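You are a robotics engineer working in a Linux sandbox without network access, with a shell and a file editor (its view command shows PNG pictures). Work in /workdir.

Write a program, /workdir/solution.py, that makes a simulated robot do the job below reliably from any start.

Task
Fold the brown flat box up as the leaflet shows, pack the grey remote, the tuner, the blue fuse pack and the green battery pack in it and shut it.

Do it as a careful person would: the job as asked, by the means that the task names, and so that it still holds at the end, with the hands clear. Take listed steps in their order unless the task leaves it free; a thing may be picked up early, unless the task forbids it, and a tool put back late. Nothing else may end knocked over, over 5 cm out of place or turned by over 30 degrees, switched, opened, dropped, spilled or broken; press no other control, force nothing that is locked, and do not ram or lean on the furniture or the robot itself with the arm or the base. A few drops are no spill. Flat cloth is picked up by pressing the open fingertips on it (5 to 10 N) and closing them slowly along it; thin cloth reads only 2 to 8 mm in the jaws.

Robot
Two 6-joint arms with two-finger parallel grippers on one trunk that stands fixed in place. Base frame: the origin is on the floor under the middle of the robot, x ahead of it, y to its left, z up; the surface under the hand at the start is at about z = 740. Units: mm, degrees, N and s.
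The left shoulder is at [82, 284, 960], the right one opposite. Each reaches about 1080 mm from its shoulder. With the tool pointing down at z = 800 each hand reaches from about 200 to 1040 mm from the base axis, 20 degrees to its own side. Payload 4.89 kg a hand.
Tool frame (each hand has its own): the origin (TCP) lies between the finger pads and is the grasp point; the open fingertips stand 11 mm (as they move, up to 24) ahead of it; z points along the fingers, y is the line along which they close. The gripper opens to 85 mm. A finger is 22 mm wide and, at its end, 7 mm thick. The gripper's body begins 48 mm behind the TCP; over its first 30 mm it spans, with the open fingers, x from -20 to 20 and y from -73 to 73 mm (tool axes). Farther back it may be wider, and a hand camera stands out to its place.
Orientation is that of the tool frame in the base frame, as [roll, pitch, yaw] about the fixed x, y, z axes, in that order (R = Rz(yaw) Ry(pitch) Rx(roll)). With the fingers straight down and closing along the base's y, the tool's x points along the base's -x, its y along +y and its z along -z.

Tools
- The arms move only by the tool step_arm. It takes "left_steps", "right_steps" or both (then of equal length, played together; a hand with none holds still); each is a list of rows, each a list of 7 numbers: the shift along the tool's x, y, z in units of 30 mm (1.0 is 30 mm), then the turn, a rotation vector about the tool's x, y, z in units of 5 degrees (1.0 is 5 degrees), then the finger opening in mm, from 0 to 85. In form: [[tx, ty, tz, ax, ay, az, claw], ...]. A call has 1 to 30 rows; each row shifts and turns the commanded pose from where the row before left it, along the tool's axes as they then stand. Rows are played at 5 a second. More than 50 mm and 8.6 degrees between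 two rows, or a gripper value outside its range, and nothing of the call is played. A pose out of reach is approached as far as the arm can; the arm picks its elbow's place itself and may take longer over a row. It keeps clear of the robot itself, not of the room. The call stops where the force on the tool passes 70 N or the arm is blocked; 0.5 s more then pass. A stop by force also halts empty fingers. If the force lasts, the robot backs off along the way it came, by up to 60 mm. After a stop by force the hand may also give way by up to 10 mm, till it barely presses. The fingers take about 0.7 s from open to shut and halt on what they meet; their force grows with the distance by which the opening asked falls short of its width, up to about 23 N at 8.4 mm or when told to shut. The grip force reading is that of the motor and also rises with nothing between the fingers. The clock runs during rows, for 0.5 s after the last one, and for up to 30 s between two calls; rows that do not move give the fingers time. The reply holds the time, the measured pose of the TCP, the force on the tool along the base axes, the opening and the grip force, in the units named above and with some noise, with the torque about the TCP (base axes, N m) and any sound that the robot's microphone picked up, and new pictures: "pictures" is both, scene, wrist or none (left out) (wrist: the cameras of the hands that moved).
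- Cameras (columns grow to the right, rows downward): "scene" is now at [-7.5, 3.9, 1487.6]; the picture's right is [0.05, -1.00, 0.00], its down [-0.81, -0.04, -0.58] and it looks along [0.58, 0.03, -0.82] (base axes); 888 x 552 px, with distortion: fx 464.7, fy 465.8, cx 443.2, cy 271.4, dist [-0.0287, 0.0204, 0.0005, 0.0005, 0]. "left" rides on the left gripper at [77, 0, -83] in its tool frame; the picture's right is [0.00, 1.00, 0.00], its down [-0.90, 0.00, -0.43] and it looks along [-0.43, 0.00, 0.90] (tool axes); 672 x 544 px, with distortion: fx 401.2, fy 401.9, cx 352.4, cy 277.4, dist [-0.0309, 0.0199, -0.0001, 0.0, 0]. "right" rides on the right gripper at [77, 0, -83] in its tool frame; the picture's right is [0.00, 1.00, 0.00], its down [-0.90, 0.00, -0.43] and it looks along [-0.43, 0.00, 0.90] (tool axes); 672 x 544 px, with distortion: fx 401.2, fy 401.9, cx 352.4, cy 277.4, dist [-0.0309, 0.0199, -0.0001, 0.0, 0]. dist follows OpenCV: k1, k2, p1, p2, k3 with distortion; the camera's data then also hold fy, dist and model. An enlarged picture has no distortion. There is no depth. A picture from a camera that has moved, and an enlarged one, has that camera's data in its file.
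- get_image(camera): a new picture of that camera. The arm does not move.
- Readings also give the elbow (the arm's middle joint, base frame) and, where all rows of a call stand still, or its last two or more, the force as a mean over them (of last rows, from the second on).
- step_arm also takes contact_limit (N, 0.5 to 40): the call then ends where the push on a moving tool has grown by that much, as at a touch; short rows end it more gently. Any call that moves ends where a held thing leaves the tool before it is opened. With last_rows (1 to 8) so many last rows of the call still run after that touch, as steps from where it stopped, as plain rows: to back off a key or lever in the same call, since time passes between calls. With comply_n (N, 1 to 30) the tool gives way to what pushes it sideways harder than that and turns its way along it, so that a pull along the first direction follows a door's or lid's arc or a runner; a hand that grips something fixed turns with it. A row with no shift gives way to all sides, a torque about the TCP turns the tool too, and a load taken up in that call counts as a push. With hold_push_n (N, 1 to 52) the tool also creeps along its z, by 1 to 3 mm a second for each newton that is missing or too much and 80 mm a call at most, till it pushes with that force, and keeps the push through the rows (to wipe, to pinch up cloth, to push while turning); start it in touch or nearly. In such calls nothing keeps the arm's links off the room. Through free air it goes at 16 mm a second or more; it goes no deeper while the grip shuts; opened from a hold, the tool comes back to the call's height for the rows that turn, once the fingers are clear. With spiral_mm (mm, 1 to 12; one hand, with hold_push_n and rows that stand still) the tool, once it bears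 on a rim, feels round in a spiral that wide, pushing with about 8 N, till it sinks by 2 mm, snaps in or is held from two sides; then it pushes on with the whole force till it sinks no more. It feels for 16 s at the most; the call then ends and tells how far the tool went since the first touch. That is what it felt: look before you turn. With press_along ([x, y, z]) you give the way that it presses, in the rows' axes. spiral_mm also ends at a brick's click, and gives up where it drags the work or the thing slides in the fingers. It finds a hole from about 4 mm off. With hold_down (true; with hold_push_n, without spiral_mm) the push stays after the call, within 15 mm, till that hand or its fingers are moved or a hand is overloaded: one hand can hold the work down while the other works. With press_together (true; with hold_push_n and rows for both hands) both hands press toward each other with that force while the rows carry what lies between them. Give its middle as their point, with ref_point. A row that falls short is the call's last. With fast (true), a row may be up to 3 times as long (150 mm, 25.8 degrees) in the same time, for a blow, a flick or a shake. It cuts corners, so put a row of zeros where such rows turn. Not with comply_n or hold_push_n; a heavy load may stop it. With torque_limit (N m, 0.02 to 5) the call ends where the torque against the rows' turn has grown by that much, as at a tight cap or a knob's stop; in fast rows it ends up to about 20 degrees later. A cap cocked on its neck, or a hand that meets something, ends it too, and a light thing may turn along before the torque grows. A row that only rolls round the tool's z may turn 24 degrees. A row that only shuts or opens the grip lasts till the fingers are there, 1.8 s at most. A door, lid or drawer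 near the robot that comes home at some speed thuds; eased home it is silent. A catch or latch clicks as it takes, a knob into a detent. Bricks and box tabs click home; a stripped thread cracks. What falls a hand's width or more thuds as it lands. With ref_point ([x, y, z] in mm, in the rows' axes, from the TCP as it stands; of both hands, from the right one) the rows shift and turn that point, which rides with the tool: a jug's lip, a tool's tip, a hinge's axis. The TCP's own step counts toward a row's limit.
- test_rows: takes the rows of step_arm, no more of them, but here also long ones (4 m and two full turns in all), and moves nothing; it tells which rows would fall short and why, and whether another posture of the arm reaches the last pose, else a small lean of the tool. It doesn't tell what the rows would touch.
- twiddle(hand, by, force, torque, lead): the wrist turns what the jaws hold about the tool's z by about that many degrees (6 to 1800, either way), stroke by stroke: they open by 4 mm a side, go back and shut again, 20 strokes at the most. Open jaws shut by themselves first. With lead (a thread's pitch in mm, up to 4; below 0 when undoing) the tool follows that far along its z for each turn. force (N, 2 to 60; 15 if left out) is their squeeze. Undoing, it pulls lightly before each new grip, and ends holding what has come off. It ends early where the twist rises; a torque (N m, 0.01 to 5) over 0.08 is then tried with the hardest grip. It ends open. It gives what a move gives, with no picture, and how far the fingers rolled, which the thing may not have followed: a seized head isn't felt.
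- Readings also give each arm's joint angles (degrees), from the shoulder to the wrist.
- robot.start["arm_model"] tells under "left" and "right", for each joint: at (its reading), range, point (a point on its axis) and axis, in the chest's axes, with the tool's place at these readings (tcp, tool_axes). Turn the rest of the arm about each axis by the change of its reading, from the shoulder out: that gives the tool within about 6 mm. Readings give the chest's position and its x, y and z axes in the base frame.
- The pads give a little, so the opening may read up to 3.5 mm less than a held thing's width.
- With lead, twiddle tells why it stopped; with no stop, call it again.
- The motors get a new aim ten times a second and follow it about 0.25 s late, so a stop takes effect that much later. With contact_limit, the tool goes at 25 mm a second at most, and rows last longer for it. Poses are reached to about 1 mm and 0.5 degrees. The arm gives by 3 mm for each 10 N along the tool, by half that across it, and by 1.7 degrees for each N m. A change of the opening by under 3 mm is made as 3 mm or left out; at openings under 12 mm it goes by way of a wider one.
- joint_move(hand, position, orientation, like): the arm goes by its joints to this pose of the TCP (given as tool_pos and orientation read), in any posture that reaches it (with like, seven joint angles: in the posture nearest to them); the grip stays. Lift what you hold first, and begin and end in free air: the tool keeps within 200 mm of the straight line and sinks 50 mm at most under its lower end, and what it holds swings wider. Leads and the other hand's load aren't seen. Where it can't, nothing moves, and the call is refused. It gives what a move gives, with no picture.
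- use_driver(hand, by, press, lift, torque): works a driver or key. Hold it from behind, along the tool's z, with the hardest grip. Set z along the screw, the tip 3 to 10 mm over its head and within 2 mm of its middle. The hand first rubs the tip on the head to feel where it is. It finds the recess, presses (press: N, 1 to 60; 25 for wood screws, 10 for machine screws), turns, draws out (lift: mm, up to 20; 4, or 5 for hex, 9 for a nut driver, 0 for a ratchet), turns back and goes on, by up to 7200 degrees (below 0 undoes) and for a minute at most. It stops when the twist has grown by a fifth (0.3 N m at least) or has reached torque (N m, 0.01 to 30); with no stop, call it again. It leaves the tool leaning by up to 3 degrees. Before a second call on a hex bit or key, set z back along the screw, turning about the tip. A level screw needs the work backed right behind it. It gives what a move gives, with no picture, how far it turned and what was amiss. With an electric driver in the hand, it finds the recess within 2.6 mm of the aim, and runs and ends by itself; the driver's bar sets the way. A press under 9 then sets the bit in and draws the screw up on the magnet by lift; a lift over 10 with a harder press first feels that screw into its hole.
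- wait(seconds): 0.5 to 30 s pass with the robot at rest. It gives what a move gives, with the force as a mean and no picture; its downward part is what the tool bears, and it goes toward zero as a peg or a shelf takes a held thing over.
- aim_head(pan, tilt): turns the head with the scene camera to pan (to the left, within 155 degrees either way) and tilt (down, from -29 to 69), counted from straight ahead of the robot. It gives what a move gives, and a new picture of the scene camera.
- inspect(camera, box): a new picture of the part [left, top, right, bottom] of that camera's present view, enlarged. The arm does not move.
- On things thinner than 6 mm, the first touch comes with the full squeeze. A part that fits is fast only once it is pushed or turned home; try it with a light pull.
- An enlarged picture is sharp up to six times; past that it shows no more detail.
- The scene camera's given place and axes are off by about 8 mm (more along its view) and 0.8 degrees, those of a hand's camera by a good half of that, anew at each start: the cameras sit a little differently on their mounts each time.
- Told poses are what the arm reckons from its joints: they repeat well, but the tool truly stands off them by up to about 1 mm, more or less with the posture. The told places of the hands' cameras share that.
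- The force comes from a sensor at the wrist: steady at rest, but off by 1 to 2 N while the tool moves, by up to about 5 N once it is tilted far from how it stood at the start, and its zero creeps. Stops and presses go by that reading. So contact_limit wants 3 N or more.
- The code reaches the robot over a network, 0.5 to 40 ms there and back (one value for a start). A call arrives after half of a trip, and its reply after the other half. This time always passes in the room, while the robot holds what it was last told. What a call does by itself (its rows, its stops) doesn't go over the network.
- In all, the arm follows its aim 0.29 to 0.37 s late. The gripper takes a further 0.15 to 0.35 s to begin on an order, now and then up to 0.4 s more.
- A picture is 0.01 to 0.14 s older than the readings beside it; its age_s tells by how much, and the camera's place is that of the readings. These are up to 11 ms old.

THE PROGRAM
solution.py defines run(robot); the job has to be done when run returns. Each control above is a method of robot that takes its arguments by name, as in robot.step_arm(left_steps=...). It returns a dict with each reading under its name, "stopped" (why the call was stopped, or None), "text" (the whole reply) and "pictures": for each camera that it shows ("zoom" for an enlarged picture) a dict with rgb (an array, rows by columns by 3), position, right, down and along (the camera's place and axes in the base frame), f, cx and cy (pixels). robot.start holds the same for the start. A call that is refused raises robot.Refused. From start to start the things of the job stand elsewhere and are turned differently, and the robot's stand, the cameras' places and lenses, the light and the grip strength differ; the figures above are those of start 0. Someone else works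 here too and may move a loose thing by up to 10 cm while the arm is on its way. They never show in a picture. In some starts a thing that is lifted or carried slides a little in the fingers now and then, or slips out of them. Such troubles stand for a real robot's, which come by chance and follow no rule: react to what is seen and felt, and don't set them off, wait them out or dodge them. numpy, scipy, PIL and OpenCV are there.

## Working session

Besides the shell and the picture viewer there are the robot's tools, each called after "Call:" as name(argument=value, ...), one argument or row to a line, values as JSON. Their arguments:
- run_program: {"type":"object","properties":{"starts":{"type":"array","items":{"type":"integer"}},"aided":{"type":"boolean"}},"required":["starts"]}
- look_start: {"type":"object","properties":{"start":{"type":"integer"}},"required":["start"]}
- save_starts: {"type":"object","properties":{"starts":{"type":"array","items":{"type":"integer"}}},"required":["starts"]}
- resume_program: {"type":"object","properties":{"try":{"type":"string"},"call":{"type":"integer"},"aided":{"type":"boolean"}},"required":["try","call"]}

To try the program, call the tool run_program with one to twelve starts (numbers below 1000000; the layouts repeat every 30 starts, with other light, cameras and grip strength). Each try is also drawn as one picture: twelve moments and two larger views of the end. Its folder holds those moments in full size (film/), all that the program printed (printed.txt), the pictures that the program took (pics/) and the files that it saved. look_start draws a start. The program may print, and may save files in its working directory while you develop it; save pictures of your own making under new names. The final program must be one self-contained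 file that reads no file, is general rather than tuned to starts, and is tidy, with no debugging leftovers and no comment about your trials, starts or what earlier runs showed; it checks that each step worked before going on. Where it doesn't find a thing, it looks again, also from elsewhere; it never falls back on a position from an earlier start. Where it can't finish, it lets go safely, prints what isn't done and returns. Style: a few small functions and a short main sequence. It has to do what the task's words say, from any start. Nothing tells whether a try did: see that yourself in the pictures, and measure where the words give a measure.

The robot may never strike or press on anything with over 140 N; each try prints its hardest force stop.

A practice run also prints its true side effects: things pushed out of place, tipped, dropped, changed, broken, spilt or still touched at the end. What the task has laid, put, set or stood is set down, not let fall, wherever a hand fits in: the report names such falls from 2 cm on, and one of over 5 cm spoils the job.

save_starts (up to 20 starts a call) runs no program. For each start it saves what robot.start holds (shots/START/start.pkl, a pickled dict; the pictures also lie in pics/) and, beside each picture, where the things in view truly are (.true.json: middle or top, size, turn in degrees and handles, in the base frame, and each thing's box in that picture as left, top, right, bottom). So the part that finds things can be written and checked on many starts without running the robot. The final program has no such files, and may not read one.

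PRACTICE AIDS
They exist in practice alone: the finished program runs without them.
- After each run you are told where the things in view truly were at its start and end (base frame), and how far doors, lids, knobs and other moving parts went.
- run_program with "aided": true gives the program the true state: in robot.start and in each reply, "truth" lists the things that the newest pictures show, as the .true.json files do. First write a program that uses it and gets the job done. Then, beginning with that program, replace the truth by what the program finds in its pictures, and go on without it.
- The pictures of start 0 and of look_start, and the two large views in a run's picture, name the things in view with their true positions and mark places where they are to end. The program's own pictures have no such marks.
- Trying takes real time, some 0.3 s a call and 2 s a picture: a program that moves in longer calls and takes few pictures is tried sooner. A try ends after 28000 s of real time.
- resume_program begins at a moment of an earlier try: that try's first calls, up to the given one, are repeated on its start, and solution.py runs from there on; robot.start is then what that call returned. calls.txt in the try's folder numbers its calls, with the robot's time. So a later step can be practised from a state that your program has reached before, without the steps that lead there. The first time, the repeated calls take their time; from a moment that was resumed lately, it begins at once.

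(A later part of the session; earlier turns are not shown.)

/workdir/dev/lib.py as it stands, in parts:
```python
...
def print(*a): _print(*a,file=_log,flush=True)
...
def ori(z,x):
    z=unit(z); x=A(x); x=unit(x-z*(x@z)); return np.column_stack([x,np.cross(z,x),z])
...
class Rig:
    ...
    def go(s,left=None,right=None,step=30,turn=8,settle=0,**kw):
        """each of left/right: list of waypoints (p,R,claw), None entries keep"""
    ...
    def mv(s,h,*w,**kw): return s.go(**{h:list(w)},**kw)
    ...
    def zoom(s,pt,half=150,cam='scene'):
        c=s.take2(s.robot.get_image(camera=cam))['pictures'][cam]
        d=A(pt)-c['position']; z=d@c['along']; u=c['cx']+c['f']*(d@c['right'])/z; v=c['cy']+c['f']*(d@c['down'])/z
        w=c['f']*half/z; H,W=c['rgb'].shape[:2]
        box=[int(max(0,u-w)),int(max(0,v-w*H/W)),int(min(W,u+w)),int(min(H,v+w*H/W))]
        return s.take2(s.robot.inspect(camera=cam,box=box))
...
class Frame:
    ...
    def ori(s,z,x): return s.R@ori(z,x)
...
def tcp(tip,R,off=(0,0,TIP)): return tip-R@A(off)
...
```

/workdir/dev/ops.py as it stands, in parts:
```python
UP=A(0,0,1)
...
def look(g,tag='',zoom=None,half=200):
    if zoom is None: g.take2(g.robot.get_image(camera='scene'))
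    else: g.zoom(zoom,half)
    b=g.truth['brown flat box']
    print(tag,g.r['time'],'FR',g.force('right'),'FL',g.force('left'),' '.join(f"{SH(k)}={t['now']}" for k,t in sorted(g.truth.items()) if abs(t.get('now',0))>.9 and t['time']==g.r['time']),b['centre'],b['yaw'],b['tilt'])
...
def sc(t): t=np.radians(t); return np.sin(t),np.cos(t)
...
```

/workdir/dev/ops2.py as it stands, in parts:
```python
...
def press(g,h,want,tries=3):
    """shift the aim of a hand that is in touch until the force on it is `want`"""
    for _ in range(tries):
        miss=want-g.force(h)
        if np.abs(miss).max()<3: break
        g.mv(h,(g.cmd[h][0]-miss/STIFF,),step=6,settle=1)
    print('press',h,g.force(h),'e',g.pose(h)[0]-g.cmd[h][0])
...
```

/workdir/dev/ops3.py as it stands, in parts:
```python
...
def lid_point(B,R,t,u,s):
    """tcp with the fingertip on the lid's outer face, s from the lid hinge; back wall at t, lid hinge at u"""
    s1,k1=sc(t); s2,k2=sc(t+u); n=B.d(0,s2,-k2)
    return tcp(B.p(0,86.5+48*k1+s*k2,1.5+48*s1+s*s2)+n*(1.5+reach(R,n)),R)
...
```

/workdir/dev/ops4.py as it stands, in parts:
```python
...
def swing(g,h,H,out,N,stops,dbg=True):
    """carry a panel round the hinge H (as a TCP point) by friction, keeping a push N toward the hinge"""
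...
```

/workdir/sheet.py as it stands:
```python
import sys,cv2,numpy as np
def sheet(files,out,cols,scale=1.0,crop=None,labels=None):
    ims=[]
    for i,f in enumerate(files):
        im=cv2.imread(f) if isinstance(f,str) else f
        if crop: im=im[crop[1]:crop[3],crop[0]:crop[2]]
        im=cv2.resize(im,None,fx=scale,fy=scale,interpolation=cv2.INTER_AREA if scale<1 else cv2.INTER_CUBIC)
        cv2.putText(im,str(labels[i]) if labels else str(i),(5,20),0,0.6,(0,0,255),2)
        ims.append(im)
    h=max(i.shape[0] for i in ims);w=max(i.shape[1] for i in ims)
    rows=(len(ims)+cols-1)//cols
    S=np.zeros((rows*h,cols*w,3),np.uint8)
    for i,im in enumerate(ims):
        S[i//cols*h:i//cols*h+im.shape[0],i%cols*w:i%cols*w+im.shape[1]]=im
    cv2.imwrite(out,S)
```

```bash
cd /workdir && cat dev/ops2.py dev/ops3.py dev/ops4.py dev/e12.py dev/e6.py; cat b.sh l.sh l2.sh
```

```text
STIFF=A(4.5,4.5,2.9)
def press(g,h,want,tries=3):
    """shift the aim of a hand that is in touch until the force on it is `want`"""
    for _ in range(tries):
        miss=want-g.force(h)
        if np.abs(miss).max()<3: break
        g.mv(h,(g.cmd[h][0]-miss/STIFF,),step=6,settle=1)
    print('press',h,g.force(h),'e',g.pose(h)[0]-g.cmd[h][0])
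def hold(g,B,h,X,Y,R,N=48):
    p=tcp(B.p(X,Y,3),R); g.mv(h,(p+UP*8,R,0)); g.mv(h,(p-UP*7,),step=4,settle=1); press(g,h,UP*N)
def lift_hand(g,h,z=900):
    p=g.cmd[h][0]; q=g.pose(h)[0]; g.mv(h,(q+UP*6,),(A(q[0],q[1],max(z,q[2]+25)),))
def edge_lift(g,h,hinge,out,L,R,holder,N=17,top=60):
    probe=tcp(hinge+UP*3,R); aim=tcp(hinge+out*(L+reach(R,out)),R)
    g.mv(h,(probe+UP*75,R,0),(probe+UP*5,))
    press(g,holder,UP*48-out*N/2,2)
    g.mv(h,(probe-UP*4,),step=4,settle=1)
    z=g.pose(h)[0][2]-3; print('card top',round(z+3-TIP,1),g.force(h)); aim[2]=z
    g.mv(h,(probe+UP*7,),(aim+out*7+UP*10,),(aim+out*7+UP*5,),(aim+out*7+UP*3.5,),settle=1)
    off=g.pose(h)[0][2]-g.cmd[h][0][2]; print('off',round(off,1),g.force(h))
    aim[2]-=off; inward=-out-UP*.3*max(0,out[0])
    g.mv(h,(aim+out*7,),(aim+out*3,),(aim,),(aim+inward*3,),settle=1)
    for _ in range(4):
        f=g.force(h)@out
        if f>N-2: break
        g.mv(h,(g.cmd[h][0]+inward*min(3.5,(N-f)/3),),settle=1)
    p=g.pose(h)[0]; c=(p-g.cmd[h][0])@out
    print('edge',round((p-aim)@out,1),'z',round(p[2]-z,1),'f',g.force(h),'c',round(c,1),'holder',g.force(holder))
    p0=g.cmd[h][0]+out*c
    def at(t,c): s,k=sc(t); return p0+out*((L-c)*k-L)+UP*(L-c)*s
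    g.mv(h,*[(at(t,c),) for t in [*range(3,30,3),*range(30,top+1,5)]]); print('lifted',g.force(h))
    g.mv(h,(at(top,-8),),(at(top,-8)+out*(L*(1-sc(top)[1])+8),))
def front_up(g,B,X=0):
    h=B.F; out=B.d(0,-1,0); R=B.ori([0,0,-1],[0,-1,0])
    edge_lift(g,h,B.p(X,-138,0),out,48,R,B.L); look(g,'curled')
    def at(u,z): return (tcp(B.p(X,-86.5-u-11,z),R),)
    g.mv(h,at(106,30),at(106,4)); g.mv(h,*[at(*q) for q in ((97,4),(91,16),(83,31),(72,45))],step=6); look(g,'chain')
    g.mv(h,at(55,61),at(37,65),step=6); look(g,'chain')
    g.mv(h,at(21,62),at(10,48),at(2,38),step=8,settle=3); look(g,'wall up',B.p(0,-80,30),150)
    g.mv(h,at(45,36),at(75,36),at(85,110))
def ear_pose(B,sx,sy,R,t):
    r=np.interp(t,[10,100],[43,32]); z=np.interp(t,[10,100],[7,20])
    s,k=sc(t); e=B.d(-sx*s,sy*k,0); n=B.d(sx*k,sy*s,0)
    return (tcp(B.p(sx*101.5,sy*83.2,z)+e*r+n*(1.5+reach(R,n)),R),R,0)
def fold_ear(g,B,h,sx,sy,R,top=150):
    P=ear_pose(B,sx,sy,R,-55); g.mv(h,(P[0]+UP*65,R,0),P)
    g.mv(h,*[ear_pose(B,sx,sy,R,t) for t in [*range(-50,top,10),top]],settle=2); print('ear',sx,sy,g.force(h))
    P=[ear_pose(B,sx,sy,R,t) for t in range(top,40,-15)]; g.mv(h,*P,(P[-1][0]+UP*60,))
def chain_point(t1,t2,t3,r):
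    a=np.radians(np.cumsum([t1,t2,t3])); l=A(48,7,r)
    return A(-l@np.cos(a)-1.5*np.sin(a[2]),1.5+l@np.sin(a)-1.5*np.cos(a[2]))
def roll(g,B,dbg=False,X=-55):
    F,L=B.F,B.L; w=47; r=29
    def pose(t1,t2,t3,tau=30,w=47):
        P=chain_point(t1,t2,t3,r)
        if t1+t2+t3+tau<180: P=P-7*A(sc(tau)[1],sc(tau)[0])
        return roll_pose(B,P,w,tau,X)
    p=pose(35,0,30)
    g.mv(F,(p[0]+UP*50,p[1],w),p,*[pose(*q) for q in ((48,1,35),(56,3,44),(65,6,52),(77,9,60),(90,12,68),(90,14,80))],step=10)
    for t2,t3,tau in ((14,92,26),(14,106,21),(14,121,15),(25,125,9),(40,125,4),(55,125,0)):
        P=chain_point(90,t2,t3,r); w1=(P[0]+4)/sc(tau)[1]
        if tau==0: w1=12
        if w-w1<3: w1=w
        q=roll_pose(B,P,w1,tau,X)
        g.insist(F,(q[0],q[1],w),step=6,turn=3); g.insist(F,(None,None,w1)); w=w1
        if dbg: look(g,f'a{t2+t3} w={w1:.1f} gap={g.r[F+"_finger_gap"]}')
    RP=B.ori([-.18,-.2,-1],[0,1,0]); top=tcp(B.p(62,-81,56),RP)
    lift_hand(g,L,840); g.mv(L,(top+UP*25,RP,0),(top+UP*4,)); look(g,'over',B.p(0,-80,40),150)
    f0=g.cmd[F][0]
    for d in (4,8,12,16,20):
        g.go(**{L:(top-UP*d,),F:(f0-UP*d*.5,)},step=3,settle=1); look(g,f'press {d} gap={g.r[F+"_finger_gap"]} z={B.inv(g.pose(L)[0])[2]-TIP:.1f}')
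    look(g,'pressed',B.p(0,-80,40),150)
    g.mv(F,(None,None,30),settle=2); look(g,'opened'); lift_hand(g,L)
def crease_lid(g,B):
    F,L=B.F,B.L
    RH=B.ori([0,0.45,-1],[0,-1,0]); RV=B.ori([0,0,-1],[-1,0,0]); RY=B.ori([0,0,-1],[0,1,0])
    g.mv(L,(tcp(B.p(60,260,120),RV),RV,0)); g.mv(F,(tcp(B.p(0,175,110),RH),RH,0))
    hold(g,B,F,0,180,RH)
    for sx in (1,-1):
        H=B.p(sx*97,250,0); o=B.d(sx,0,0)
        edge_lift(g,L,H,o,40.5,RV,F); over_fold(g,L,H,o,40.5,RV,168,wait=2,back=90); lift_hand(g,L,850); look(g,'wing')
    H=B.p(0,297.6,0); o=B.d(0,1,0)
    edge_lift(g,L,H,o,39.2,RY,F); over_fold(g,L,H,o,39.2,RY,172,wait=3,back=90); lift_hand(g,L,850); look(g,'flap',B.p(0,220,20))
    lift_hand(g,F,870)
def lid_point(B,R,t,u,s):
    """tcp with the fingertip on the lid's outer face, s from the lid hinge; back wall at t, lid hinge at u"""
    s1,k1=sc(t); s2,k2=sc(t+u); n=B.d(0,s2,-k2)
    return tcp(B.p(0,86.5+48*k1+s*k2,1.5+48*s1+s*s2)+n*(1.5+reach(R,n)),R)
def back_up(g,B):
    F,L=B.F,B.L
    RH=B.ori([0,0.45,-1],[0,-1,0]); RV=B.ori([0,0,-1],[-1,0,0]); RL=B.ori([0,-0.7,-1],[0,1,0])
    g.mv(F,(tcp(B.p(0,-10,110),RH),RH,0)); hold(g,B,F,0,-10,RH,30)
    p=B.p(0,296,30); g.mv(L,(p+UP*60,RV,40),(p,)); g.mv(L,(None,None,0),settle=1)
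    H=B.p(0,86.5,1.5); ax=np.cross(B.d(0,1,0),UP)
    g.mv(L,*[(H+rot(ax,t)@(p-H),rot(ax,t*.5)@RV) for t in range(5,41,5)],settle=3); look(g,'pulled')
    g.mv(L,*[(H+rot(ax,t)@(p-H),rot(ax,t*.5)@RV) for t in range(35,14,-5)]); g.mv(L,(None,None,45),settle=1); lift_hand(g,L,900); look(g,'lid rest')
def squeeze_edge(g,h,probe_pt,edge_pt,out,R,holder,N,dz=0.3):
    probe=tcp(probe_pt+UP*3,R); aim=tcp(edge_pt+out*reach(R,out),R)
    g.mv(h,(probe+UP*75,R,0),(probe+UP*5,))
    press(g,holder,UP*48-out*N/2,2)
    g.mv(h,(probe-UP*3,),step=4,settle=1)
    z=g.pose(h)[0][2]-3; print('card top',round(z+3-TIP,1),g.force(h)); aim[2]=z+dz
    g.mv(h,(probe+UP*7,),(aim+out*7+UP*10,),(aim+out*7+UP*5,),(aim+out*7+UP*3.5,),settle=1)
    off=g.pose(h)[0][2]-g.cmd[h][0][2]; print('off',round(off,1),g.force(h))
    aim[2]-=off; inward=-out-UP*.3*out[0]
    g.mv(h,(aim+out*7,),(aim+out*3,),(aim,),(aim+inward*3,),settle=1)
    for _ in range(5):
        f=g.force(h)@out
        if f>N-2: break
        g.mv(h,(g.cmd[h][0]+inward*min(3.5,(N-f)/3),),settle=1)
    p=g.pose(h)[0]; c=(p-g.cmd[h][0])@out
    print('edge',round((p-aim)@out,1),'z',round(p[2]-z,1),'f',g.force(h),'c',round(c,1),'holder',g.force(holder))
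    return c
def back_wall(g,B):
    F,L=B.F,B.L
    RH=B.ori([0,0.45,-1],[0,-1,0]); RV=B.ori([0,0,-1],[-1,0,0])
    g.mv(L,(tcp(B.p(110,150,130),RV),RV,0)); g.mv(F,(tcp(B.p(-15,50,110),RH),RH,0)); hold(g,B,F,-15,50,RH)
    out=B.d(1,0,0)
    squeeze_edge(g,L,B.p(85,127,0),B.p(101.5,126,0),out,RV,F,23)
    p0=g.cmd[L][0]; r=46
    def at(t): s,k=sc(t); return (p0+B.d(0,r*k-r,r*s),)
    g.mv(L,*[at(t) for t in range(3,22,3)]); look(g,'21')
    g.mv(L,*[at(t) for t in range(25,46,4)]); look(g,'45',B.p(50,120,30),150)
    g.mv(L,*[at(t) for t in (35,25)]); g.mv(L,(g.cmd[L][0]+out*18,)); g.mv(L,(g.cmd[L][0]+out*30+UP*120,)); look(g,'rest')
    RT=B.ori([0,-1,-1],[-1,0,0])
    def pt(t,s,R): a,k=sc(t); return (tcp(B.p(0,86.5+s*k,1.5+s*a),R),R,0)
    g.mv(L,pt(25,330,RT),pt(4,280,RT),pt(4,232,RT))
    g.mv(L,*[pt(t,228,RT) for t in range(10,97,6)],settle=2); look(g,'up',B.p(0,100,100),250)
    g.mv(L,*[pt(t,228,RT) for t in range(86,30,-10)],pt(32,290,RT)); look(g,'rest')
    g.mv(L,pt(65,300,RV),pt(70,200,RV),*[pt(t,195,RV) for t in range(60,4,-8)],pt(0,195,RV),settle=2); look(g,'flat')
    g.mv(L,*[pt(t,195,RV) for t in range(8,60,8)],settle=2); look(g,'sprung',B.p(0,100,100),250)
def edge_lift(g,h,hinge,out,L,R,holder,N=17,top=60):
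    c=squeeze_edge(g,h,hinge,hinge+out*L,out,R,holder,N)
    p0=g.cmd[h][0]+out*c
    def at(t,c): s,k=sc(t); return p0+out*((L-c)*k-L)+UP*(L-c)*s
    g.mv(h,*[(at(t,c),) for t in [*range(3,30,3),*range(30,top+1,5)]]); print('lifted',g.force(h))
    g.mv(h,(at(top,-8),),(at(top,-8)+out*(L*(1-sc(top)[1])+8),))
def back_wall(g,B):
    F,L=B.F,B.L
    RH=B.ori([0,0.45,-1],[0,-1,0]); RV=B.ori([0,0,-1],[-1,0,0]); RY=B.ori([0,0,-1],[0,1,0])
    g.mv(L,(tcp(B.p(0,290,130),RY),RY,0)); g.mv(F,(tcp(B.p(0,30,110),RH),RH,0)); hold(g,B,F,0,30,RH)
    edge_lift(g,L,B.p(0,297.6,0),B.d(0,1,0),39.2,RY,F,top=65); look(g,'curl')
    RT=B.ori([0,-.8,-1],[0,1,0])
    def pt(t,s,R): a,k=sc(t); return (tcp(B.p(0,86.5+s*k,1.5+s*a),R),R,0)
    RT=B.ori([0,-1,-1],[-1,0,0])
    g.mv(L,pt(12,290,RY),pt(12,290,RT),pt(1.5,265,RT),pt(1.5,236,RT)); look(g,'under',B.p(0,300,20),100)
    for a in (10,20,30,45): g.mv(L,*[pt(t,234,RT) for t in (a-6,a-3,a)]); look(g,f'{a}')
    g.mv(L,pt(52,200,RT),pt(60,160,RT),pt(70,130,RT),pt(80,110,RT),pt(91,110,RT),settle=2); look(g,'up',B.p(0,100,100),250)
    g.mv(L,pt(80,110,RT),pt(65,140,RT),pt(48,200,RT),pt(32,290,RT)); look(g,'rest')
    g.mv(L,pt(65,300,RV),pt(80,180,RV),*[pt(t,180,RV) for t in range(70,4,-8)],pt(0,180,RV),settle=2); look(g,'flat')
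    g.mv(L,*[pt(t,180,RV) for t in range(8,60,8)],settle=2); look(g,'sprung',B.p(0,100,100),250)
def edge_lift(g,h,hinge,out,L,R,holder,N=17,top=60,shifts=(0,)):
    along=np.cross(out,UP)
    for i,dz in enumerate((.4,1.2,-.3)):
        H=hinge+along*shifts[i%len(shifts)]
        c=squeeze_edge(g,h,H,H+out*L,out,R,holder,N,dz)
        p0=g.cmd[h][0]+out*c
        def at(t,c): s,k=sc(t); return p0+out*((L-c)*k-L)+UP*(L-c)*s
        g.mv(h,*[(at(t,c),) for t in [*range(3,30,3),*range(30,top+1,5)]]); f=g.force(h); print('lifted',f)
        g.mv(h,(at(top,-8),),(at(top,-8)+out*(L*(1-sc(top)[1])+8),))
        if f@out>3: return
def back_wall(g,B):
    F,L=B.F,B.L
    RL=B.ori([0,-.62,-1],[0,1,0]); RF=B.ori([0,0,-1],[0,-1,0]); RH=B.ori([0,0.45,-1],[0,-1,0])
    g.go(**{L:(tcp(B.p(0,122,110),RL),RL,0),F:(tcp(B.p(0,-115,110),RF),RF,0)}); hold(g,B,L,0,122,RL,40)
    out=B.d(0,-1,0); press(g,L,UP*40-out*7)
    H=B.p(0,86.5,1.5)
    def pt(t,r,R=RF): s,k=sc(t); return (tcp(H+out*(r*k+11+1.5*s)+UP*(r*s-1.5*k),R),R)
    p=tcp(B.p(0,-88-11,8),RF); g.mv(F,(p+out*8+UP*70,),(p+out*8,),(p,),settle=1)
    for _ in range(5):
        f=g.force(F)@out
        if f>12: break
        g.mv(F,(g.cmd[F][0]-out*min(3.5,(14-f)/3),),settle=1)
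    look(g,'squeezed')
    v=g.cmd[F][0]-tcp(H+out*11,RF); ax=np.cross(out,UP)
    def arc(t,e=0): return (tcp(H+out*11,RF)+rot(ax,t)@(v+out*e),)
    g.mv(F,*[arc(t) for t in range(2,21,3)]); look(g,'20')
    g.mv(F,*[arc(t) for t in range(24,45,4)]); look(g,'44')
    g.mv(F,*[arc(t) for t in (38,32)],arc(26,4),arc(24,12),pt(8,185)); look(g,'rest')
    g.mv(F,pt(14,160),*[pt(t,155) for t in range(20,91,7)],settle=2); look(g,'90',B.p(0,100,100),250)
    g.mv(F,*[pt(t,155) for t in range(80,29,-10)],pt(30,200)); look(g,'rest')
    def top(t,r=180): s,k=sc(t+16.2); return (tcp(H+out*r*k+UP*r*s,RF),RF)
    g.mv(F,top(25,235),top(45,235),top(66,215),top(64),*[top(t) for t in range(56,-1,-8)],top(-.5),settle=3); look(g,'flat',B.p(0,50,50),200)
    lift_hand(g,F,880); look(g,'F off'); lift_hand(g,L,880); look(g,'L off')
def crease_lid(g,B):
    F,L=B.F,B.L
    RH=B.ori([0,0.45,-1],[0,-1,0]); RV=B.ori([0,0,-1],[-1,0,0]); RY=B.ori([0,0,-1],[0,1,0])
    g.mv(L,(tcp(B.p(60,260,130),RV),RV,0)); g.mv(F,(tcp(B.p(0,175,110),RH),RH,0),(tcp(B.p(0,180,25),RH),))
    hold(g,B,F,0,180,RH)
    for sx in (1,-1):
        H=B.p(sx*97,250,0); o=B.d(sx,0,0)
        edge_lift(g,L,H,o,40.5,RV,F); over_fold(g,L,H,o,40.5,RV,168,wait=2,back=90); lift_hand(g,L,850); look(g,'wing')
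    H=B.p(0,297.6,0); o=B.d(0,1,0)
    edge_lift(g,L,H,o,39.2,RY,F); over_fold(g,L,H,o,39.2,RY,172,wait=3,back=90); lift_hand(g,L,850); look(g,'flap',B.p(0,220,20))
    lift_hand(g,F,870); look(g,'F off')
def tuck_ears(g,B):
    F,L=B.F,B.L
    RH=B.ori([0,0.45,-1],[0,-1,0]); RV=B.ori([0,0,-1],[-1,0,0])
    g.go(**{L:(tcp(B.p(60,135,120),RV),RV,0),F:(tcp(B.p(0,-25,110),RH),RH,0)}); hold(g,B,F,0,-25,RH,25)
    for sx in (1,-1):
        P=ear_pose(B,sx,1,RV,50); g.mv(L,(P[0]+UP*65,RV,0),P)
        g.mv(L,*[ear_pose(B,sx,1,RV,t) for t in [*range(60,170,12),172]],settle=12); look(g,'ear')
        P=[ear_pose(B,sx,1,RV,t) for t in range(160,60,-15)]; g.mv(L,*P,(P[-1][0]+UP*65,))
    g.take2(g.robot.get_image(camera='scene')); g.angles(); print([(k,t['now']) for k,t in g.truth.items() if 'back ear' in k])
    lift_hand(g,F,860)
def back_wall(g,B):
    F,L=B.F,B.L
    RL=B.ori([0,-.62,-1],[0,1,0]); RF=B.ori([0,0,-1],[0,-1,0])
    g.go(**{L:(tcp(B.p(0,122,110),RL),RL,0),F:(tcp(B.p(0,-115,110),RF),RF,0)}); hold(g,B,L,0,122,RL,40)
    out=B.d(0,-1,0); press(g,L,UP*40-out*6)
    H=tcp(B.p(0,86.5-11,1.5),RF)
    p=tcp(B.p(0,-88-11,14),RF); g.mv(F,(p+out*8+UP*70,),(p+out*8,),(p,),settle=1)
    ax=np.cross(out,UP); t0=0
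    for t in (0,30,60,88,60,30,-1):
        v=g.cmd[F][0]-H
        if t!=t0: g.mv(F,*[(H+rot(ax,a-t0)@v,) for a in np.linspace(t0,t,8)[1:]],settle=1)
        look(g,f'{t}',B.p(0,100,100) if t==88 else None,250); t0=t; d=rot(ax,t)@out
        for _ in range(5):
            f=g.force(F)@d
            if abs(f-11)<3 or t<0: break
            g.mv(F,(g.cmd[F][0]-d*np.clip((11-f)/3,-3.5,3.5),),settle=1)
    g.mv(F,(g.cmd[F][0]+out*15,)); lift_hand(g,F,880); look(g,'F off'); lift_hand(g,L,880); look(g,'L off')
def squeeze_to(g,h,out,N,step=3.5):
    for _ in range(7):
        f=g.force(h)@out
        if f>N*.85: break
        g.mv(h,(g.cmd[h][0]-out*min(step,max(1.5,(N-f)/2.8)),),settle=1)
def squeeze_edge(g,h,probe_pt,edge_pt,out,R,holder,N,dz=1.2,HN=48):
    probe=tcp(probe_pt+UP*3,R); aim=tcp(edge_pt+out*reach(R,out),R)
    g.mv(h,(probe+UP*75,R,0),(probe+UP*5,))
    press(g,holder,UP*HN-out*N/2,2)
    g.mv(h,(probe-UP*3,),step=4,settle=1)
    z=g.pose(h)[0][2]-3; print('card top',round(z+3-TIP,1),g.force(h)); aim[2]=z+dz
    g.mv(h,(probe+UP*7,),(aim+out*6+UP*9,),(aim+out*6+UP*4,),(aim+out*6+UP*2,),settle=1)
    off=g.pose(h)[0][2]-g.cmd[h][0][2]; aim[2]-=off
    g.mv(h,(aim+out*6,),(aim+out*3,),(aim,),settle=1)
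    squeeze_to(g,h,out,3.5,2); p=g.pose(h)[0]
    print('touch',round((p-aim)@out,1),'z',round(p[2]-z,1),'f',g.force(h),'off',round(off,1))
    g.mv(h,(g.cmd[h][0]-UP*(p[2]-z+1.5),),settle=1)
    squeeze_to(g,h,out,N)
    p=g.pose(h)[0]; c=(p-g.cmd[h][0])@out
    print('edge',round((p-aim)@out,1),'z',round(p[2]-z,1),'f',g.force(h),'c',round(c,1),'holder',g.force(holder))
    return c
def edge_lift(g,h,hinge,out,L,R,holder,N=17,top=60,shifts=(0,)):
    along=np.cross(out,UP)
    for i,dz in enumerate((1.2,.6,1.8)):
        H=hinge+along*shifts[i%len(shifts)]
        c=squeeze_edge(g,h,H,H+out*L,out,R,holder,N,dz)
        p0=g.cmd[h][0]+out*c+UP*1.5
        def at(t,c): s,k=sc(t); return p0+out*((L-c)*k-L)+UP*(L-c)*s
        g.mv(h,*[(at(t,c),) for t in [*range(0,30,3),*range(30,top+1,5)]]); f=g.force(h); print('lifted',f)
        g.mv(h,(at(top,-8),),(at(top,-8)+out*(L*(1-sc(top)[1])+8),))
        if f@out>3: return
ITEMS={'grey remote':((125,42,19),(49,4),'Y'),'tuner':((74,42,17),(-35,-32),'X'),'blue fuse pack':((50,36,22),(-52,36),'Y'),'green battery pack':((55,32,18),(-3,36),'Y')}
def pack(g,name):
    (l,w,hgt),(X,Y),axis=ITEMS[name]; B=true_box(g); t=g.truth[name]; c=A(t['centre']); print(name,t['size'],t['yaw'])
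    h='left' if c[1]>B.o[1] else 'right'
    yaw=t['yaw']+(90 if t['size'][1]>t['size'][0] else 0); a=rot(UP,yaw)@A(1,0,0)
    if a[0]>0: a=-a
    R=ori(-UP,a); b=B.d(1,0,0) if axis=='X' else B.d(0,1,0)
    if axis=='X': b=-b
    else: b=b*np.sign(b@a)
    R2=ori(-UP,b); z=740+5+ext(w)
    p=A(c[0],c[1],z); g.mv(h,(A(*g.cmd[h][0][:2],880),),(p+UP*100,R,w+30),(p,),step=40)
    g.mv(h,(None,None,w-9),settle=1); print('gap',g.r[h+'_finger_gap'])
    q=B.p(X,Y,z-740+3)
    g.mv(h,(p+UP*66,),(q+UP*63,R2),(q+UP*8,),settle=3); print("weight",g.force(h))
    g.mv(h,(q-UP*4,),step=3,contact_limit=4); print('down',g.pose(h)[0]-q,g.force(h),g.r[h+'_finger_gap'])
    g.mv(h,(None,None,w+6),settle=1); g.mv(h,(q+UP*90,))
    g.mv(h,(B.p(0,0,0)+A(0,250 if h=='left' else -250,170),),step=45)
    B=true_box(g); print('placed',B.inv(g.truth[name]['centre']),g.truth[name]['yaw']-true_yaw(g))
def true_yaw(g): return g.truth['brown flat box']['yaw']
def shut(g,B):
    F,L=B.F,B.L
    RH=B.ori([0,0.35,-1],[0,-1,0]); RY=B.ori([0,0,-1],[0,1,0]); out=B.d(0,1,0)
    p=tcp(B.p(0,-93,47),RH)
    g.go(**{F:(p+UP*60,RH,0),L:(tcp(B.p(0,320,110),RY),RY,0)}); g.mv(F,(p+UP*8,)); g.mv(F,(p-UP*4,),step=4,settle=1); press(g,F,UP*22-out*3); look(g,'held',B.p(0,-60,50),120)
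    e=tcp(B.p(0,299.1+11,1.5),RY); g.mv(L,(e+out*8+UP*20,),(e+out*8,),(e+out*3,),settle=1); squeeze_to(g,L,out,6.5,2); look(g,'squeezed')
    H=tcp(B.p(0,86.5+11,1.5),RY); ax=np.cross(out,UP); t0=0
    for t in (20,45,70):
        v=g.cmd[L][0]-H
        g.mv(L,*[(H+rot(ax,a-t0)@v,) for a in np.linspace(t0,t,7)[1:]],settle=1); look(g,f'{t}'); t0=t
    v=g.cmd[L][0]-H
    g.mv(L,(H+rot(ax,-15)@v,),(H+rot(ax,-30)@v,),(H+rot(ax,-40)@v*1.1,),(H+rot(ax,-55)@v*1.15,)); look(g,'rest',B.p(0,150,60),250)
    g.mv(L,*[(lid_point(B,RY,t,0,140),) for t in range(15,91,8)]); look(g,'up')
    for u in (20,35,45,55,65,72,78,84,88):
        g.mv(L,(lid_point(B,RY,90,u,140),),step=8,settle=1); look(g,f'u{u}',B.p(0,-20,50) if u in (45,72,88) else None,170)
    for d in (4,8,12):
        g.mv(L,(lid_point(B,RY,90,90,140)-UP*d,),step=3,settle=1); look(g,f'press{d}')
    lift_hand(g,L,900); lift_hand(g,F,900); g.take(g.robot.wait(seconds=3)); look(g,'end',B.p(0,0,30),170)
def swing(g,h,H,out,N,stops,dbg=True):
    """carry a panel round the hinge H (as a TCP point) by friction, keeping a push N toward the hinge"""
    ax=np.cross(out,UP); t0=0
    for t in stops:
        d=rot(ax,t0)@out
        for _ in range(6):
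            f=g.force(h)@d
            if abs(f-N)<N*.25: break
            g.mv(h,(g.cmd[h][0]-d*np.clip((N-f)/3,-3,3),),settle=1)
        v=g.cmd[h][0]-H
        g.mv(h,*[(H+rot(ax,a-t0)@v,) for a in np.linspace(t0,t,int(abs(t-t0)/4)+2)[1:]],settle=1); t0=t
        if dbg: look(g,f'{t}')
def shut(g,B):
    F,L=B.F,B.L
    RH=B.ori([0,0.55,-1],[0,-1,0]); RY=B.ori([0,0,-1],[0,1,0]); out=B.d(0,1,0)
    lean=lambda a: B.ori([0,-sc(a)[0],-sc(a)[1]],[0,1,0])
    p=tcp(B.p(0,-90,50),RH)
    g.go(**{F:(p+UP*60,RH,0),L:(tcp(B.p(0,320,110),RY),RY,0)}); g.mv(F,(p+UP*8,)); g.mv(F,(p-UP*4,),step=4,settle=1); press(g,F,UP*25-out*5); look(g,'held',B.p(0,-60,50),120)
    e=tcp(B.p(0,299.1+11,1.5),RY); g.mv(L,(e+out*8+UP*20,),(e+out*8,),(e+out*3,),settle=1)
    swing(g,L,tcp(B.p(0,86.5+11,1.5),RY),out,8,(10,25,45))
    g.mv(L,*[(lid_point(B,lean(a),t,0,s),lean(a)) for t,s,a in ((52,163,0),(58,155,3),(64,147,8),(70,140,14),(77,135,20),(84,130,26),(90,130,30))],step=15); look(g,'up',B.p(0,50,100),250)
    R=lean(30)
    for u in (20,35,45,55,65,72,78,84,88):
        g.mv(L,(lid_point(B,R,90,u,130),),step=8,settle=1); look(g,f'u{u}',B.p(0,-20,50) if u in (45,72,88) else None,170)
        if np.linalg.norm(g.force(L))>25: break
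    for d in (4,8,12):
        if np.linalg.norm(g.force(L))>35: break
        g.mv(L,(lid_point(B,R,90,90,130)-UP*d,),step=3,settle=1); look(g,f'press{d}')
    g.go(**{L:[(g.pose(L)[0]+UP*10,),(g.pose(L)[0]+UP*100+out*150,)],F:[(g.cmd[F][0],),(g.pose(F)[0]+UP*100-out*100,)]}); g.take(g.robot.wait(seconds=3)); look(g,'end',B.p(0,0,30),170)
def flap_point(B,R,e,phi,r):
    """tcp with the fingertip's corner on the flap's outer face; lid e above shut, flap at phi"""
    s,k=sc(e); s2,k2=sc(phi-e); n=B.d(0,-s2,k2)
    q=B.p(0,86.5-163*k-r*k2,49.5+163*s-r*s2)+n*1.5
    return tcp(q+R[:,0]*11,R)
def lid_down(g,B):
    F,L=B.F,B.L
    RH=B.ori([0,0.55,-1],[0,-1,0]); RY=B.ori([0,0,-1],[0,1,0]); out=B.d(0,1,0)
    lean=lambda a: B.ori([0,-sc(a)[0],-sc(a)[1]],[0,1,0])
    p=tcp(B.p(0,-90,50),RH)
    g.go(**{F:(p+UP*60,RH,0),L:(tcp(B.p(0,350,110),RY),RY,0)}); g.mv(F,(p+UP*8,)); g.mv(F,(p-UP*4,),step=4,settle=1); press(g,F,UP*25-out*5); look(g,'held')
    e=tcp(B.p(0,299.1+11,1.5),RY); g.mv(L,(e+out*38+UP*20,),(e+out*38,),(e+out*20,),(e+out*10,),(e+out*3,),settle=1); look(g,'at')
    swing(g,L,tcp(B.p(0,86.5+11,1.5),RY),out,9,(10,25,45))
    g.mv(L,*[(lid_point(B,lean(a),t,0,s),lean(a)) for t,s,a in ((52,163,0),(58,155,3),(64,147,8),(70,137,14),(77,125,20),(84,115,27),(90,105,34))],step=15); look(g,'up')
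    g.mv(L,*[(lid_point(B,lean(34),90,u,105),) for u in range(10,66,5)],settle=1); look(g,'ajar',B.p(0,-20,50),170)
def lid_down(g,B):
    F,L=B.F,B.L
    RH=B.ori([0,0.55,-1],[0,-1,0]); RY=B.ori([0,0,-1],[0,1,0]); out=B.d(0,1,0)
    lean=lambda a: B.ori([0,-sc(a)[0],-sc(a)[1]],[0,1,0])
    p=tcp(B.p(0,-90,50),RH)
    g.go(**{F:(p+UP*60,RH,0),L:(tcp(B.p(0,350,110),RY),RY,0)}); g.mv(F,(p+UP*8,)); g.mv(F,(p-UP*4,),step=4,settle=1); press(g,F,UP*25-out*3); look(g,'held')
    e=tcp(B.p(0,299.1+11,1.5),RY); g.mv(L,(e+out*38+UP*20,),(e+out*38,),(e+out*20,),(e+out*10,),(e+out*3,),settle=1); look(g,'at')
    swing(g,L,tcp(B.p(0,86.5+11,1.5),RY),out,8,(8,18))
    def side(t,a,d): R=lean(a); s,k=sc(t); return (tcp(B.p(0,86.5+212*k,1.5+212*s)+R[:,0]*11+R[:,2]*d,R),R)
    for q in ((21,12,1),(24,24,2),(28,34,5),(35,34,11),(45,34,19),(55,34,26)):
        g.mv(L,side(*q),step=12,turn=6); look(g,f'{q}',B.p(0,260,100) if q[0] in (24,35) else None,110)
    g.mv(L,*[(lid_point(B,lean(34),t,0,s),) for t,s in ((62,130),(70,122),(77,115),(84,110),(90,105))],step=15); look(g,'up')
    g.mv(L,*[(lid_point(B,lean(34),90,u,105),) for u in range(10,66,5)],contact_limit=8); look(g,'ajar',B.p(0,-20,50),170)
def tuck_flap(g,B):
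    F,L=B.F,B.L; out=B.d(0,1,0)
    lean=lambda a: B.ori([0,sc(a)[0],-sc(a)[1]],[0,-1,0]); RL=g.cmd[L][1]
    p=g.pose(F)[0]; R=lean(22)
    g.mv(F,(p-out*12+UP*5,),(p-out*45+UP*10,),(p-out*50+UP*70,R),(flap_point(B,R,32,40,24),),(flap_point(B,R,25,54,21),),step=15,settle=1); look(g,'on flap',B.p(0,-40,80),130)
    p=g.cmd[L][0]; stop=tcp(B.p(0,88,36)+RL[:,0]*11,RL)
    g.mv(L,(p+UP*15+out*12,),(A(*(stop+out*30)[:2],p[2]+15),),(stop+out*15,),(stop+out*3,),(stop,),settle=1); look(g,'stop',B.p(0,20,60),170)
    R=lean(12)
    g.mv(F,*[(flap_point(B,lean(a),e,ph,20),lean(a)) for e,ph,a in ((24,64,20),(23,75,17),(22,86,14),(21,97,12),(20,108,12))],step=5,settle=1); look(g,'bent',B.p(0,-40,80),130)
    for _ in range(3):
        miss=(flap_point(B,R,20,108,20)-g.pose(F)[0]+g.pose(L)[0]-stop)@out; print('miss',miss)
        if miss<1: break
        g.mv(F,(g.cmd[F][0]+out*miss,),settle=1); look(g,'bent')
    o=g.cmd[F][0]-flap_point(B,R,20,108,20)
    for e in (17,14,12,9.5):
        g.mv(F,(flap_point(B,R,e,108-(20-e)*.5,20)+o,),step=4,settle=1); look(g,f'e{e}',B.p(0,-40,80) if e<10 else None,130)
    p=g.cmd[F][0]; g.mv(F,(p-out*8,),(p-out*20+UP*2,),step=4,settle=3); look(g,'let go',B.p(0,-40,80),130)
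    top=lambda u:(lid_point(B,R,90,u,140),)
    g.mv(F,(p-out*20+UP*45,),top(74),top(80)); g.mv(F,top(84),top(88),top(90.5),step=4,settle=2); look(g,'down',B.p(0,-20,50),150)
    g.go(**{L:[(g.cmd[L][0]+out*10,),(g.cmd[L][0]+UP*60+out*120,)],F:[(g.cmd[F][0]+UP*15,),(g.cmd[F][0]+UP*70-out*140,)]})
    for _ in range(3): g.take(g.robot.wait(seconds=8)); look(g,'end',B.p(0,0,30),170)
def run(robot):
    g=Rig(robot); B=true_box(g); lid_down(g,B)
    if g.truth['lid flap']['now']>35: tuck_flap(g,true_box(g))
def run(robot):
    g=Rig(robot); B=true_box(g); F,L=B.F,B.L
    RL=B.ori([0,-0.45,-1],[0,1,0]); RH=B.ori([0,0.45,-1],[0,-1,0]); RV=B.ori([0,0,-1],[-1,0,0])
    g.go(**{F:(tcp(B.p(0,-40,60),RH),RH,0),L:(tcp(B.p(100,30,100),RV),RV,0)})
    hold(g,B,F,0,-40,RH)
    for sx,w in ((1,8),(-1,8)):
        H=B.p(sx*101.5,20,0); o=B.d(sx,0,0)
        edge_lift(g,L,H,o,48,RV,F); over_fold(g,L,H,o,48,RV,158,wait=w); lift_hand(g,L,860); look(g,'side')
    for sx in (-1,1): fold_ear(g,B,L,sx,1,RV)
    lift_hand(g,L); lift_hand(g,F); look(g,'back ears')
    g.go(**{F:(tcp(B.p(120,-130,120),RV),RV,0),L:(tcp(B.p(0,40,120),RL),RL,0)})
    hold(g,B,L,0,40,RL); B=true_box(g)
    for sx in (1,-1): fold_ear(g,B,F,sx,-1,RV)
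    lift_hand(g,F); look(g,'front ears',B.p(0,-30,20))
    front_up(g,B); look(g,'front lifted')
    B=true_box(g); roll(g,B,True)
    g.mv(F,(None,None,30),settle=2); lift_hand(g,F); look(g,'rolled',B.p(0,-30,20))
#!/bin/bash
cd /workdir; cat $(for f in "$@"; do echo dev/$f.py; done) > solution.py; python3 -m py_compile solution.py
#!/bin/bash
cd /workdir; d=$(ls -d runs/*/ | tail -1); echo $d $(date +%T); cut -c1-${1:-330} $d/log.txt | sed "s/right /R/g; s/left /L/g; s/'//g; s/  */ /g"
#!/bin/bash
cd /workdir; ./l.sh | sed 's/[LR]\(baea\|frea\|si\)=[0-9.]* //g; s/\(frwa\|inwa\|wato\)=[0-9.]* //g'
```

Call:
resume_program(
  try="035_start0",
  call=301,
  aided=true,
)

```text
start 0: the program ran to its end; ended at 506 s after 37 calls; force stops 1, the hardest at 73 N; side effects: flat box front is still touched; flat box roll is still touched; flat box lid is still touched; picture: runs/036_start0/film.png
truly, at the start (base frame, mm): brown flat box middle [499.0, -30.0, 741.0], turned 4.0 degrees; grey remote middle [445.0, -311.0, 749.0], turned -52.0 degrees; brown flat box inside top [499.0, -28.0, 743.0], turned 4.0 degrees; tuner middle [598.0, -258.0, 748.0], turned -133.0 degrees; blue fuse pack middle [585.0, 486.0, 751.0], turned -156.0 degrees; green battery pack middle [593.0, 410.0, 749.0], turned -44.0 degrees; brown flat box wall top middle [509.0, -168.0, 741.0], turned to -0.0 degrees (shut 90.0, open 0.0); brown flat box inner wall middle [511.0, -194.0, 741.0], turned to -0.0 degrees (shut 90.0, open 0.0); brown flat box front wall middle [507.0, -140.0, 741.0], turned to -0.0 degrees (shut 90.0, open 0.0); brown flat box right front ear middle [632.0, -133.0, 741.0], turned to -0.0 degrees (shut 90.0, open 0.0); brown flat box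 left front ear middle [382.0, -151.0, 741.0], turned to -0.0 degrees (shut 90.0, open 0.0); brown flat box right side middle [624.0, -20.0, 741.0], turned to 0.0 degrees (shut 90.0, open 0.0); brown flat box right lid wing middle [598.0, 198.0, 741.0], turned to 0.0 degrees (shut 90.0, open 0.0); brown flat box lid flap middle [475.0, 287.0, 741.0], turned to 0.0 degrees (shut 90.0, open 0.0); brown flat box left side middle [373.0, -39.0, 741.0], turned to 0.0 degrees (shut 90.0, open 0.0); brown flat box back wall middle [491.0, 81.0, 741.0], turned to -0.0 degrees (shut 90.0, open 0.0)
truly, at the end (base frame, mm): brown flat box middle [503.0, -38.0, 741.0], turned 2.0 degrees; grey remote middle [553.0, -30.0, 752.0], turned 2.0 degrees; brown flat box inside top [503.0, -36.0, 743.0], turned 2.0 degrees; tuner middle [468.0, -72.0, 751.0], turned -88.0 degrees; blue fuse pack middle [445.0, -5.0, 754.0], turned -88.0 degrees; green battery pack middle [497.0, -3.0, 752.0], turned -87.0 degrees; brown flat box wall top middle [506.0, -121.0, 790.0], turned to 89.1 degrees (shut 90.0, open 0.0); brown flat box front wall middle [506.0, -124.0, 766.0], turned to 89.5 degrees (shut 90.0, open 0.0); brown flat box inner wall middle [506.0, -117.0, 766.0], turned to 90.1 degrees (shut 90.0, open 0.0); brown flat box lid flap middle [501.0, -7.0, 939.0], turned to -5.5 degrees (shut 90.0, open 0.0); brown flat box lid middle [499.0, 40.0, 850.0], turned to 69.3 degrees (shut 90.0, open 0.0); brown flat box left front ear middle [434.0, -124.0, 766.0], turned to 89.6 degrees (shut 90.0, open 0.0); brown flat box left lid wing middle [404.0, 18.0, 843.0], turned to 92.6 degrees (shut 90.0, open 0.0); brown flat box right lid wing middle [596.0, 26.0, 843.0], turned to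 93.7 degrees (shut 90.0, open 0.0); brown flat box right side middle [604.0, -33.0, 766.0], turned to 89.2 degrees (shut 90.0, open 0.0); brown flat box left side middle [401.0, -42.0, 766.0], turned to 89.2 degrees (shut 90.0, open 0.0)
truly, parts that move: brown flat box wall top turns from 90 (shut) to 0 (open) degrees: -0 at the start, -0 to 89.2 on the way, 89.1 at the end; brown flat box inner wall turns from 90 (shut) to 0 (open) degrees: -0 at the start, -0 to 90.1 on the way, 90.1 at the end; brown flat box front wall turns from 90 (shut) to 0 (open) degrees: -0 at the start, -0 to 90.5 on the way, 89.5 at the end; brown flat box right front ear turns from 90 (shut) to 0 (open) degrees: -0 at the start, -0 to -0 on the way, -0 at the end; brown flat box left front ear turns from 90 (shut) to 0 (open) degrees: -0 at the start, -0 to 89.6 on the way, 89.6 at the end; brown flat box right side turns from 90 (shut) to 0 (open) degrees: 0 at the start, 0 to 89.2 on the way, 89.2 at the end; brown flat box right lid wing turns from 90 (shut) to 0 (open) degrees: 0 at the start, 0 to 93.7 on the way, 93.7 at the end; brown flat box lid flap turns from 90 (shut) to 0 (open) degrees: 0 at the start, -11.8 to 95.9 on the way, -5.5 at the end
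```

```bash
cd /workdir && ./l2.sh; python3 -c "
from sheet import sheet; import glob
d=sorted(glob.glob('runs/*/'))[-1]
f=sorted(glob.glob(d+'/pics/*zoom.png')); print(f)
sheet(f[-6:],'pics/s.png',3,0.65)"
```

```text
runs/036_start0/ 21:14:40
press R[-1.4 -1.7 23.9] e [ 2.7 -1.2 8.6]
held 483.5 FR [-1.4 -1.7 23.9] FL [0.1 0.2 0.8] Lliwi=92.6 lifl=47.8 Rliwi=93.7 [502.0, -36.0, 741.0] 3.0 0
at 485.8 FR [-1.4 -0.9 23.7] FL [-2. 3.4 2.2] Lliwi=92.6 li=-1.2 lifl=84.4 Rliwi=93.7 [502.0, -36.0, 741.0] 3.0 0
8 491.5 FR [-1. -1.2 23.3] FL [0.5 7.2 1.2] Lliwi=92.6 li=-1.2 lifl=82.9 Rliwi=93.7 [502.0, -36.0, 741.0] 3.0 0
18 493.0 FR [-1.3 -1.5 23.2] FL [0.1 8.6 3. ] Lliwi=92.6 lifl=72.7 Rliwi=93.7 [502.0, -36.0, 741.0] 3.0 0
(21, 12, 1) 494.1 FR [-1.7 -1.6 23.9] FL [0.4 3.3 0.4] Lliwi=92.6 lifl=57.5 Rliwi=93.7 [502.0, -36.0, 741.0] 3.0 0
(24, 24, 2) 495.2 FR [-1.4 -1.6 24. ] FL [-0.4 6.3 2.2] Lliwi=92.6 lifl=42.2 Rliwi=93.7 [502.0, -36.0, 741.0] 3.0 0
(28, 34, 5) 496.3 FR [-1.2 -1.9 23.4] FL [-2. 12.5 6. ] Lliwi=92.6 lifl=28.9 Rliwi=93.7 [502.0, -37.0, 741.0] 3.0 0
(35, 34, 11) 497.6 FR [-1.5 -3.6 23.9] FL [ 2. 12.1 7.2] Lliwi=92.6 li=26.8 lifl=16.6 Rliwi=93.7 [503.0, -38.0, 741.0] 2.0 0
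(45, 34, 19) 498.9 FR [-1.7 -3.5 24. ] FL [3.3 5.3 4.2] Lliwi=92.6 li=54.4 lifl=1.1 Rliwi=93.7 [503.0, -38.0, 741.0] 2.0 0
(55, 34, 26) 500.4 FR [-1.8 -3.8 23.6] FL [0.9 3.3 3.4] bawa=2.1 Lliwi=92.6 li=66.4 lifl=-11.8 Rliwi=93.7 [503.0, -38.0, 741.0] 2.0 0
up 503.1 FR [-1.5 -3.1 23.4] FL [1. 1. 0.] bawa=37.6 Lliwi=92.5 li=68.1 lifl=-5.6 Rliwi=93.6 [503.0, -38.0, 741.0] 2.0 0
ajar 505.6 FR [-1.1 -0.6 1.6] FL [0.6 1.6 0.7] bawa=49.8 Lliwi=92.6 li=69.3 lifl=-5.5 Rliwi=93.7 [503.0, -38.0, 741.0] 2.0 0
['runs/036_start0//pics/376_zoom.png', 'runs/036_start0//pics/381_zoom.png', 'runs/036_start0//pics/390_zoom.png']
```

View /workdir/pics/s.png

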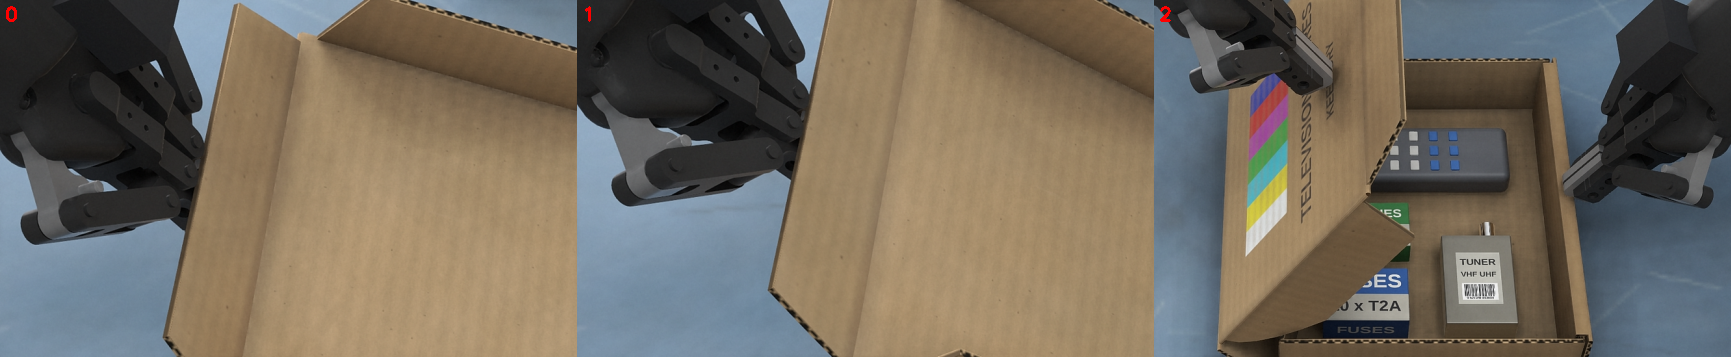

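```bash
cd /workdir && cat >> dev/ops4.py <<'EOF'
def lid_down(g,B):
    F,L=B.F,B.L
    RH=B.ori([0,0.55,-1],[0,-1,0]); out=B.d(0,1,0)
    lean=lambda a: B.ori([0,-sc(a)[0],-sc(a)[1]],[0,1,0])
    p=tcp(B.p(0,-90,50),RH); R=lean(12)
    g.go(**{F:(p+UP*60,RH,0),L:(tcp(B.p(0,350,110),R),R,0)}); g.mv(F,(p+UP*8,)); g.mv(F,(p-UP*4,),step=4,settle=1); press(g,F,UP*25-out*3); look(g,'held')
    e=tcp(B.p(0,300,6.5)+R[:,0]*11,R); g.mv(L,(e+out*38+UP*20,),(e+out*38,),(e+out*20,),(e+out*10,),(e+out*3,),settle=1); look(g,'at')
    swing(g,L,tcp(B.p(0,86.5,1.5)+R[:,0]*11,R),out,7,(10,25,42,62))
    for t,s,a in ((68,166,14),(73,155,18),(78,143,22),(82,130,26),(86,117,30),(90,105,34)):
        g.mv(L,(lid_point(B,lean(a),t,0,s),lean(a)),step=15); look(g,f'{t}')
    g.mv(L,*[(lid_point(B,lean(34),90,u,105),) for u in range(10,66,5)],contact_limit=8); look(g,'ajar',B.p(0,-20,50),170)
EOF
./b.sh lib ops ops2 ops3 ops4 e12
```

```text
(no output)
```

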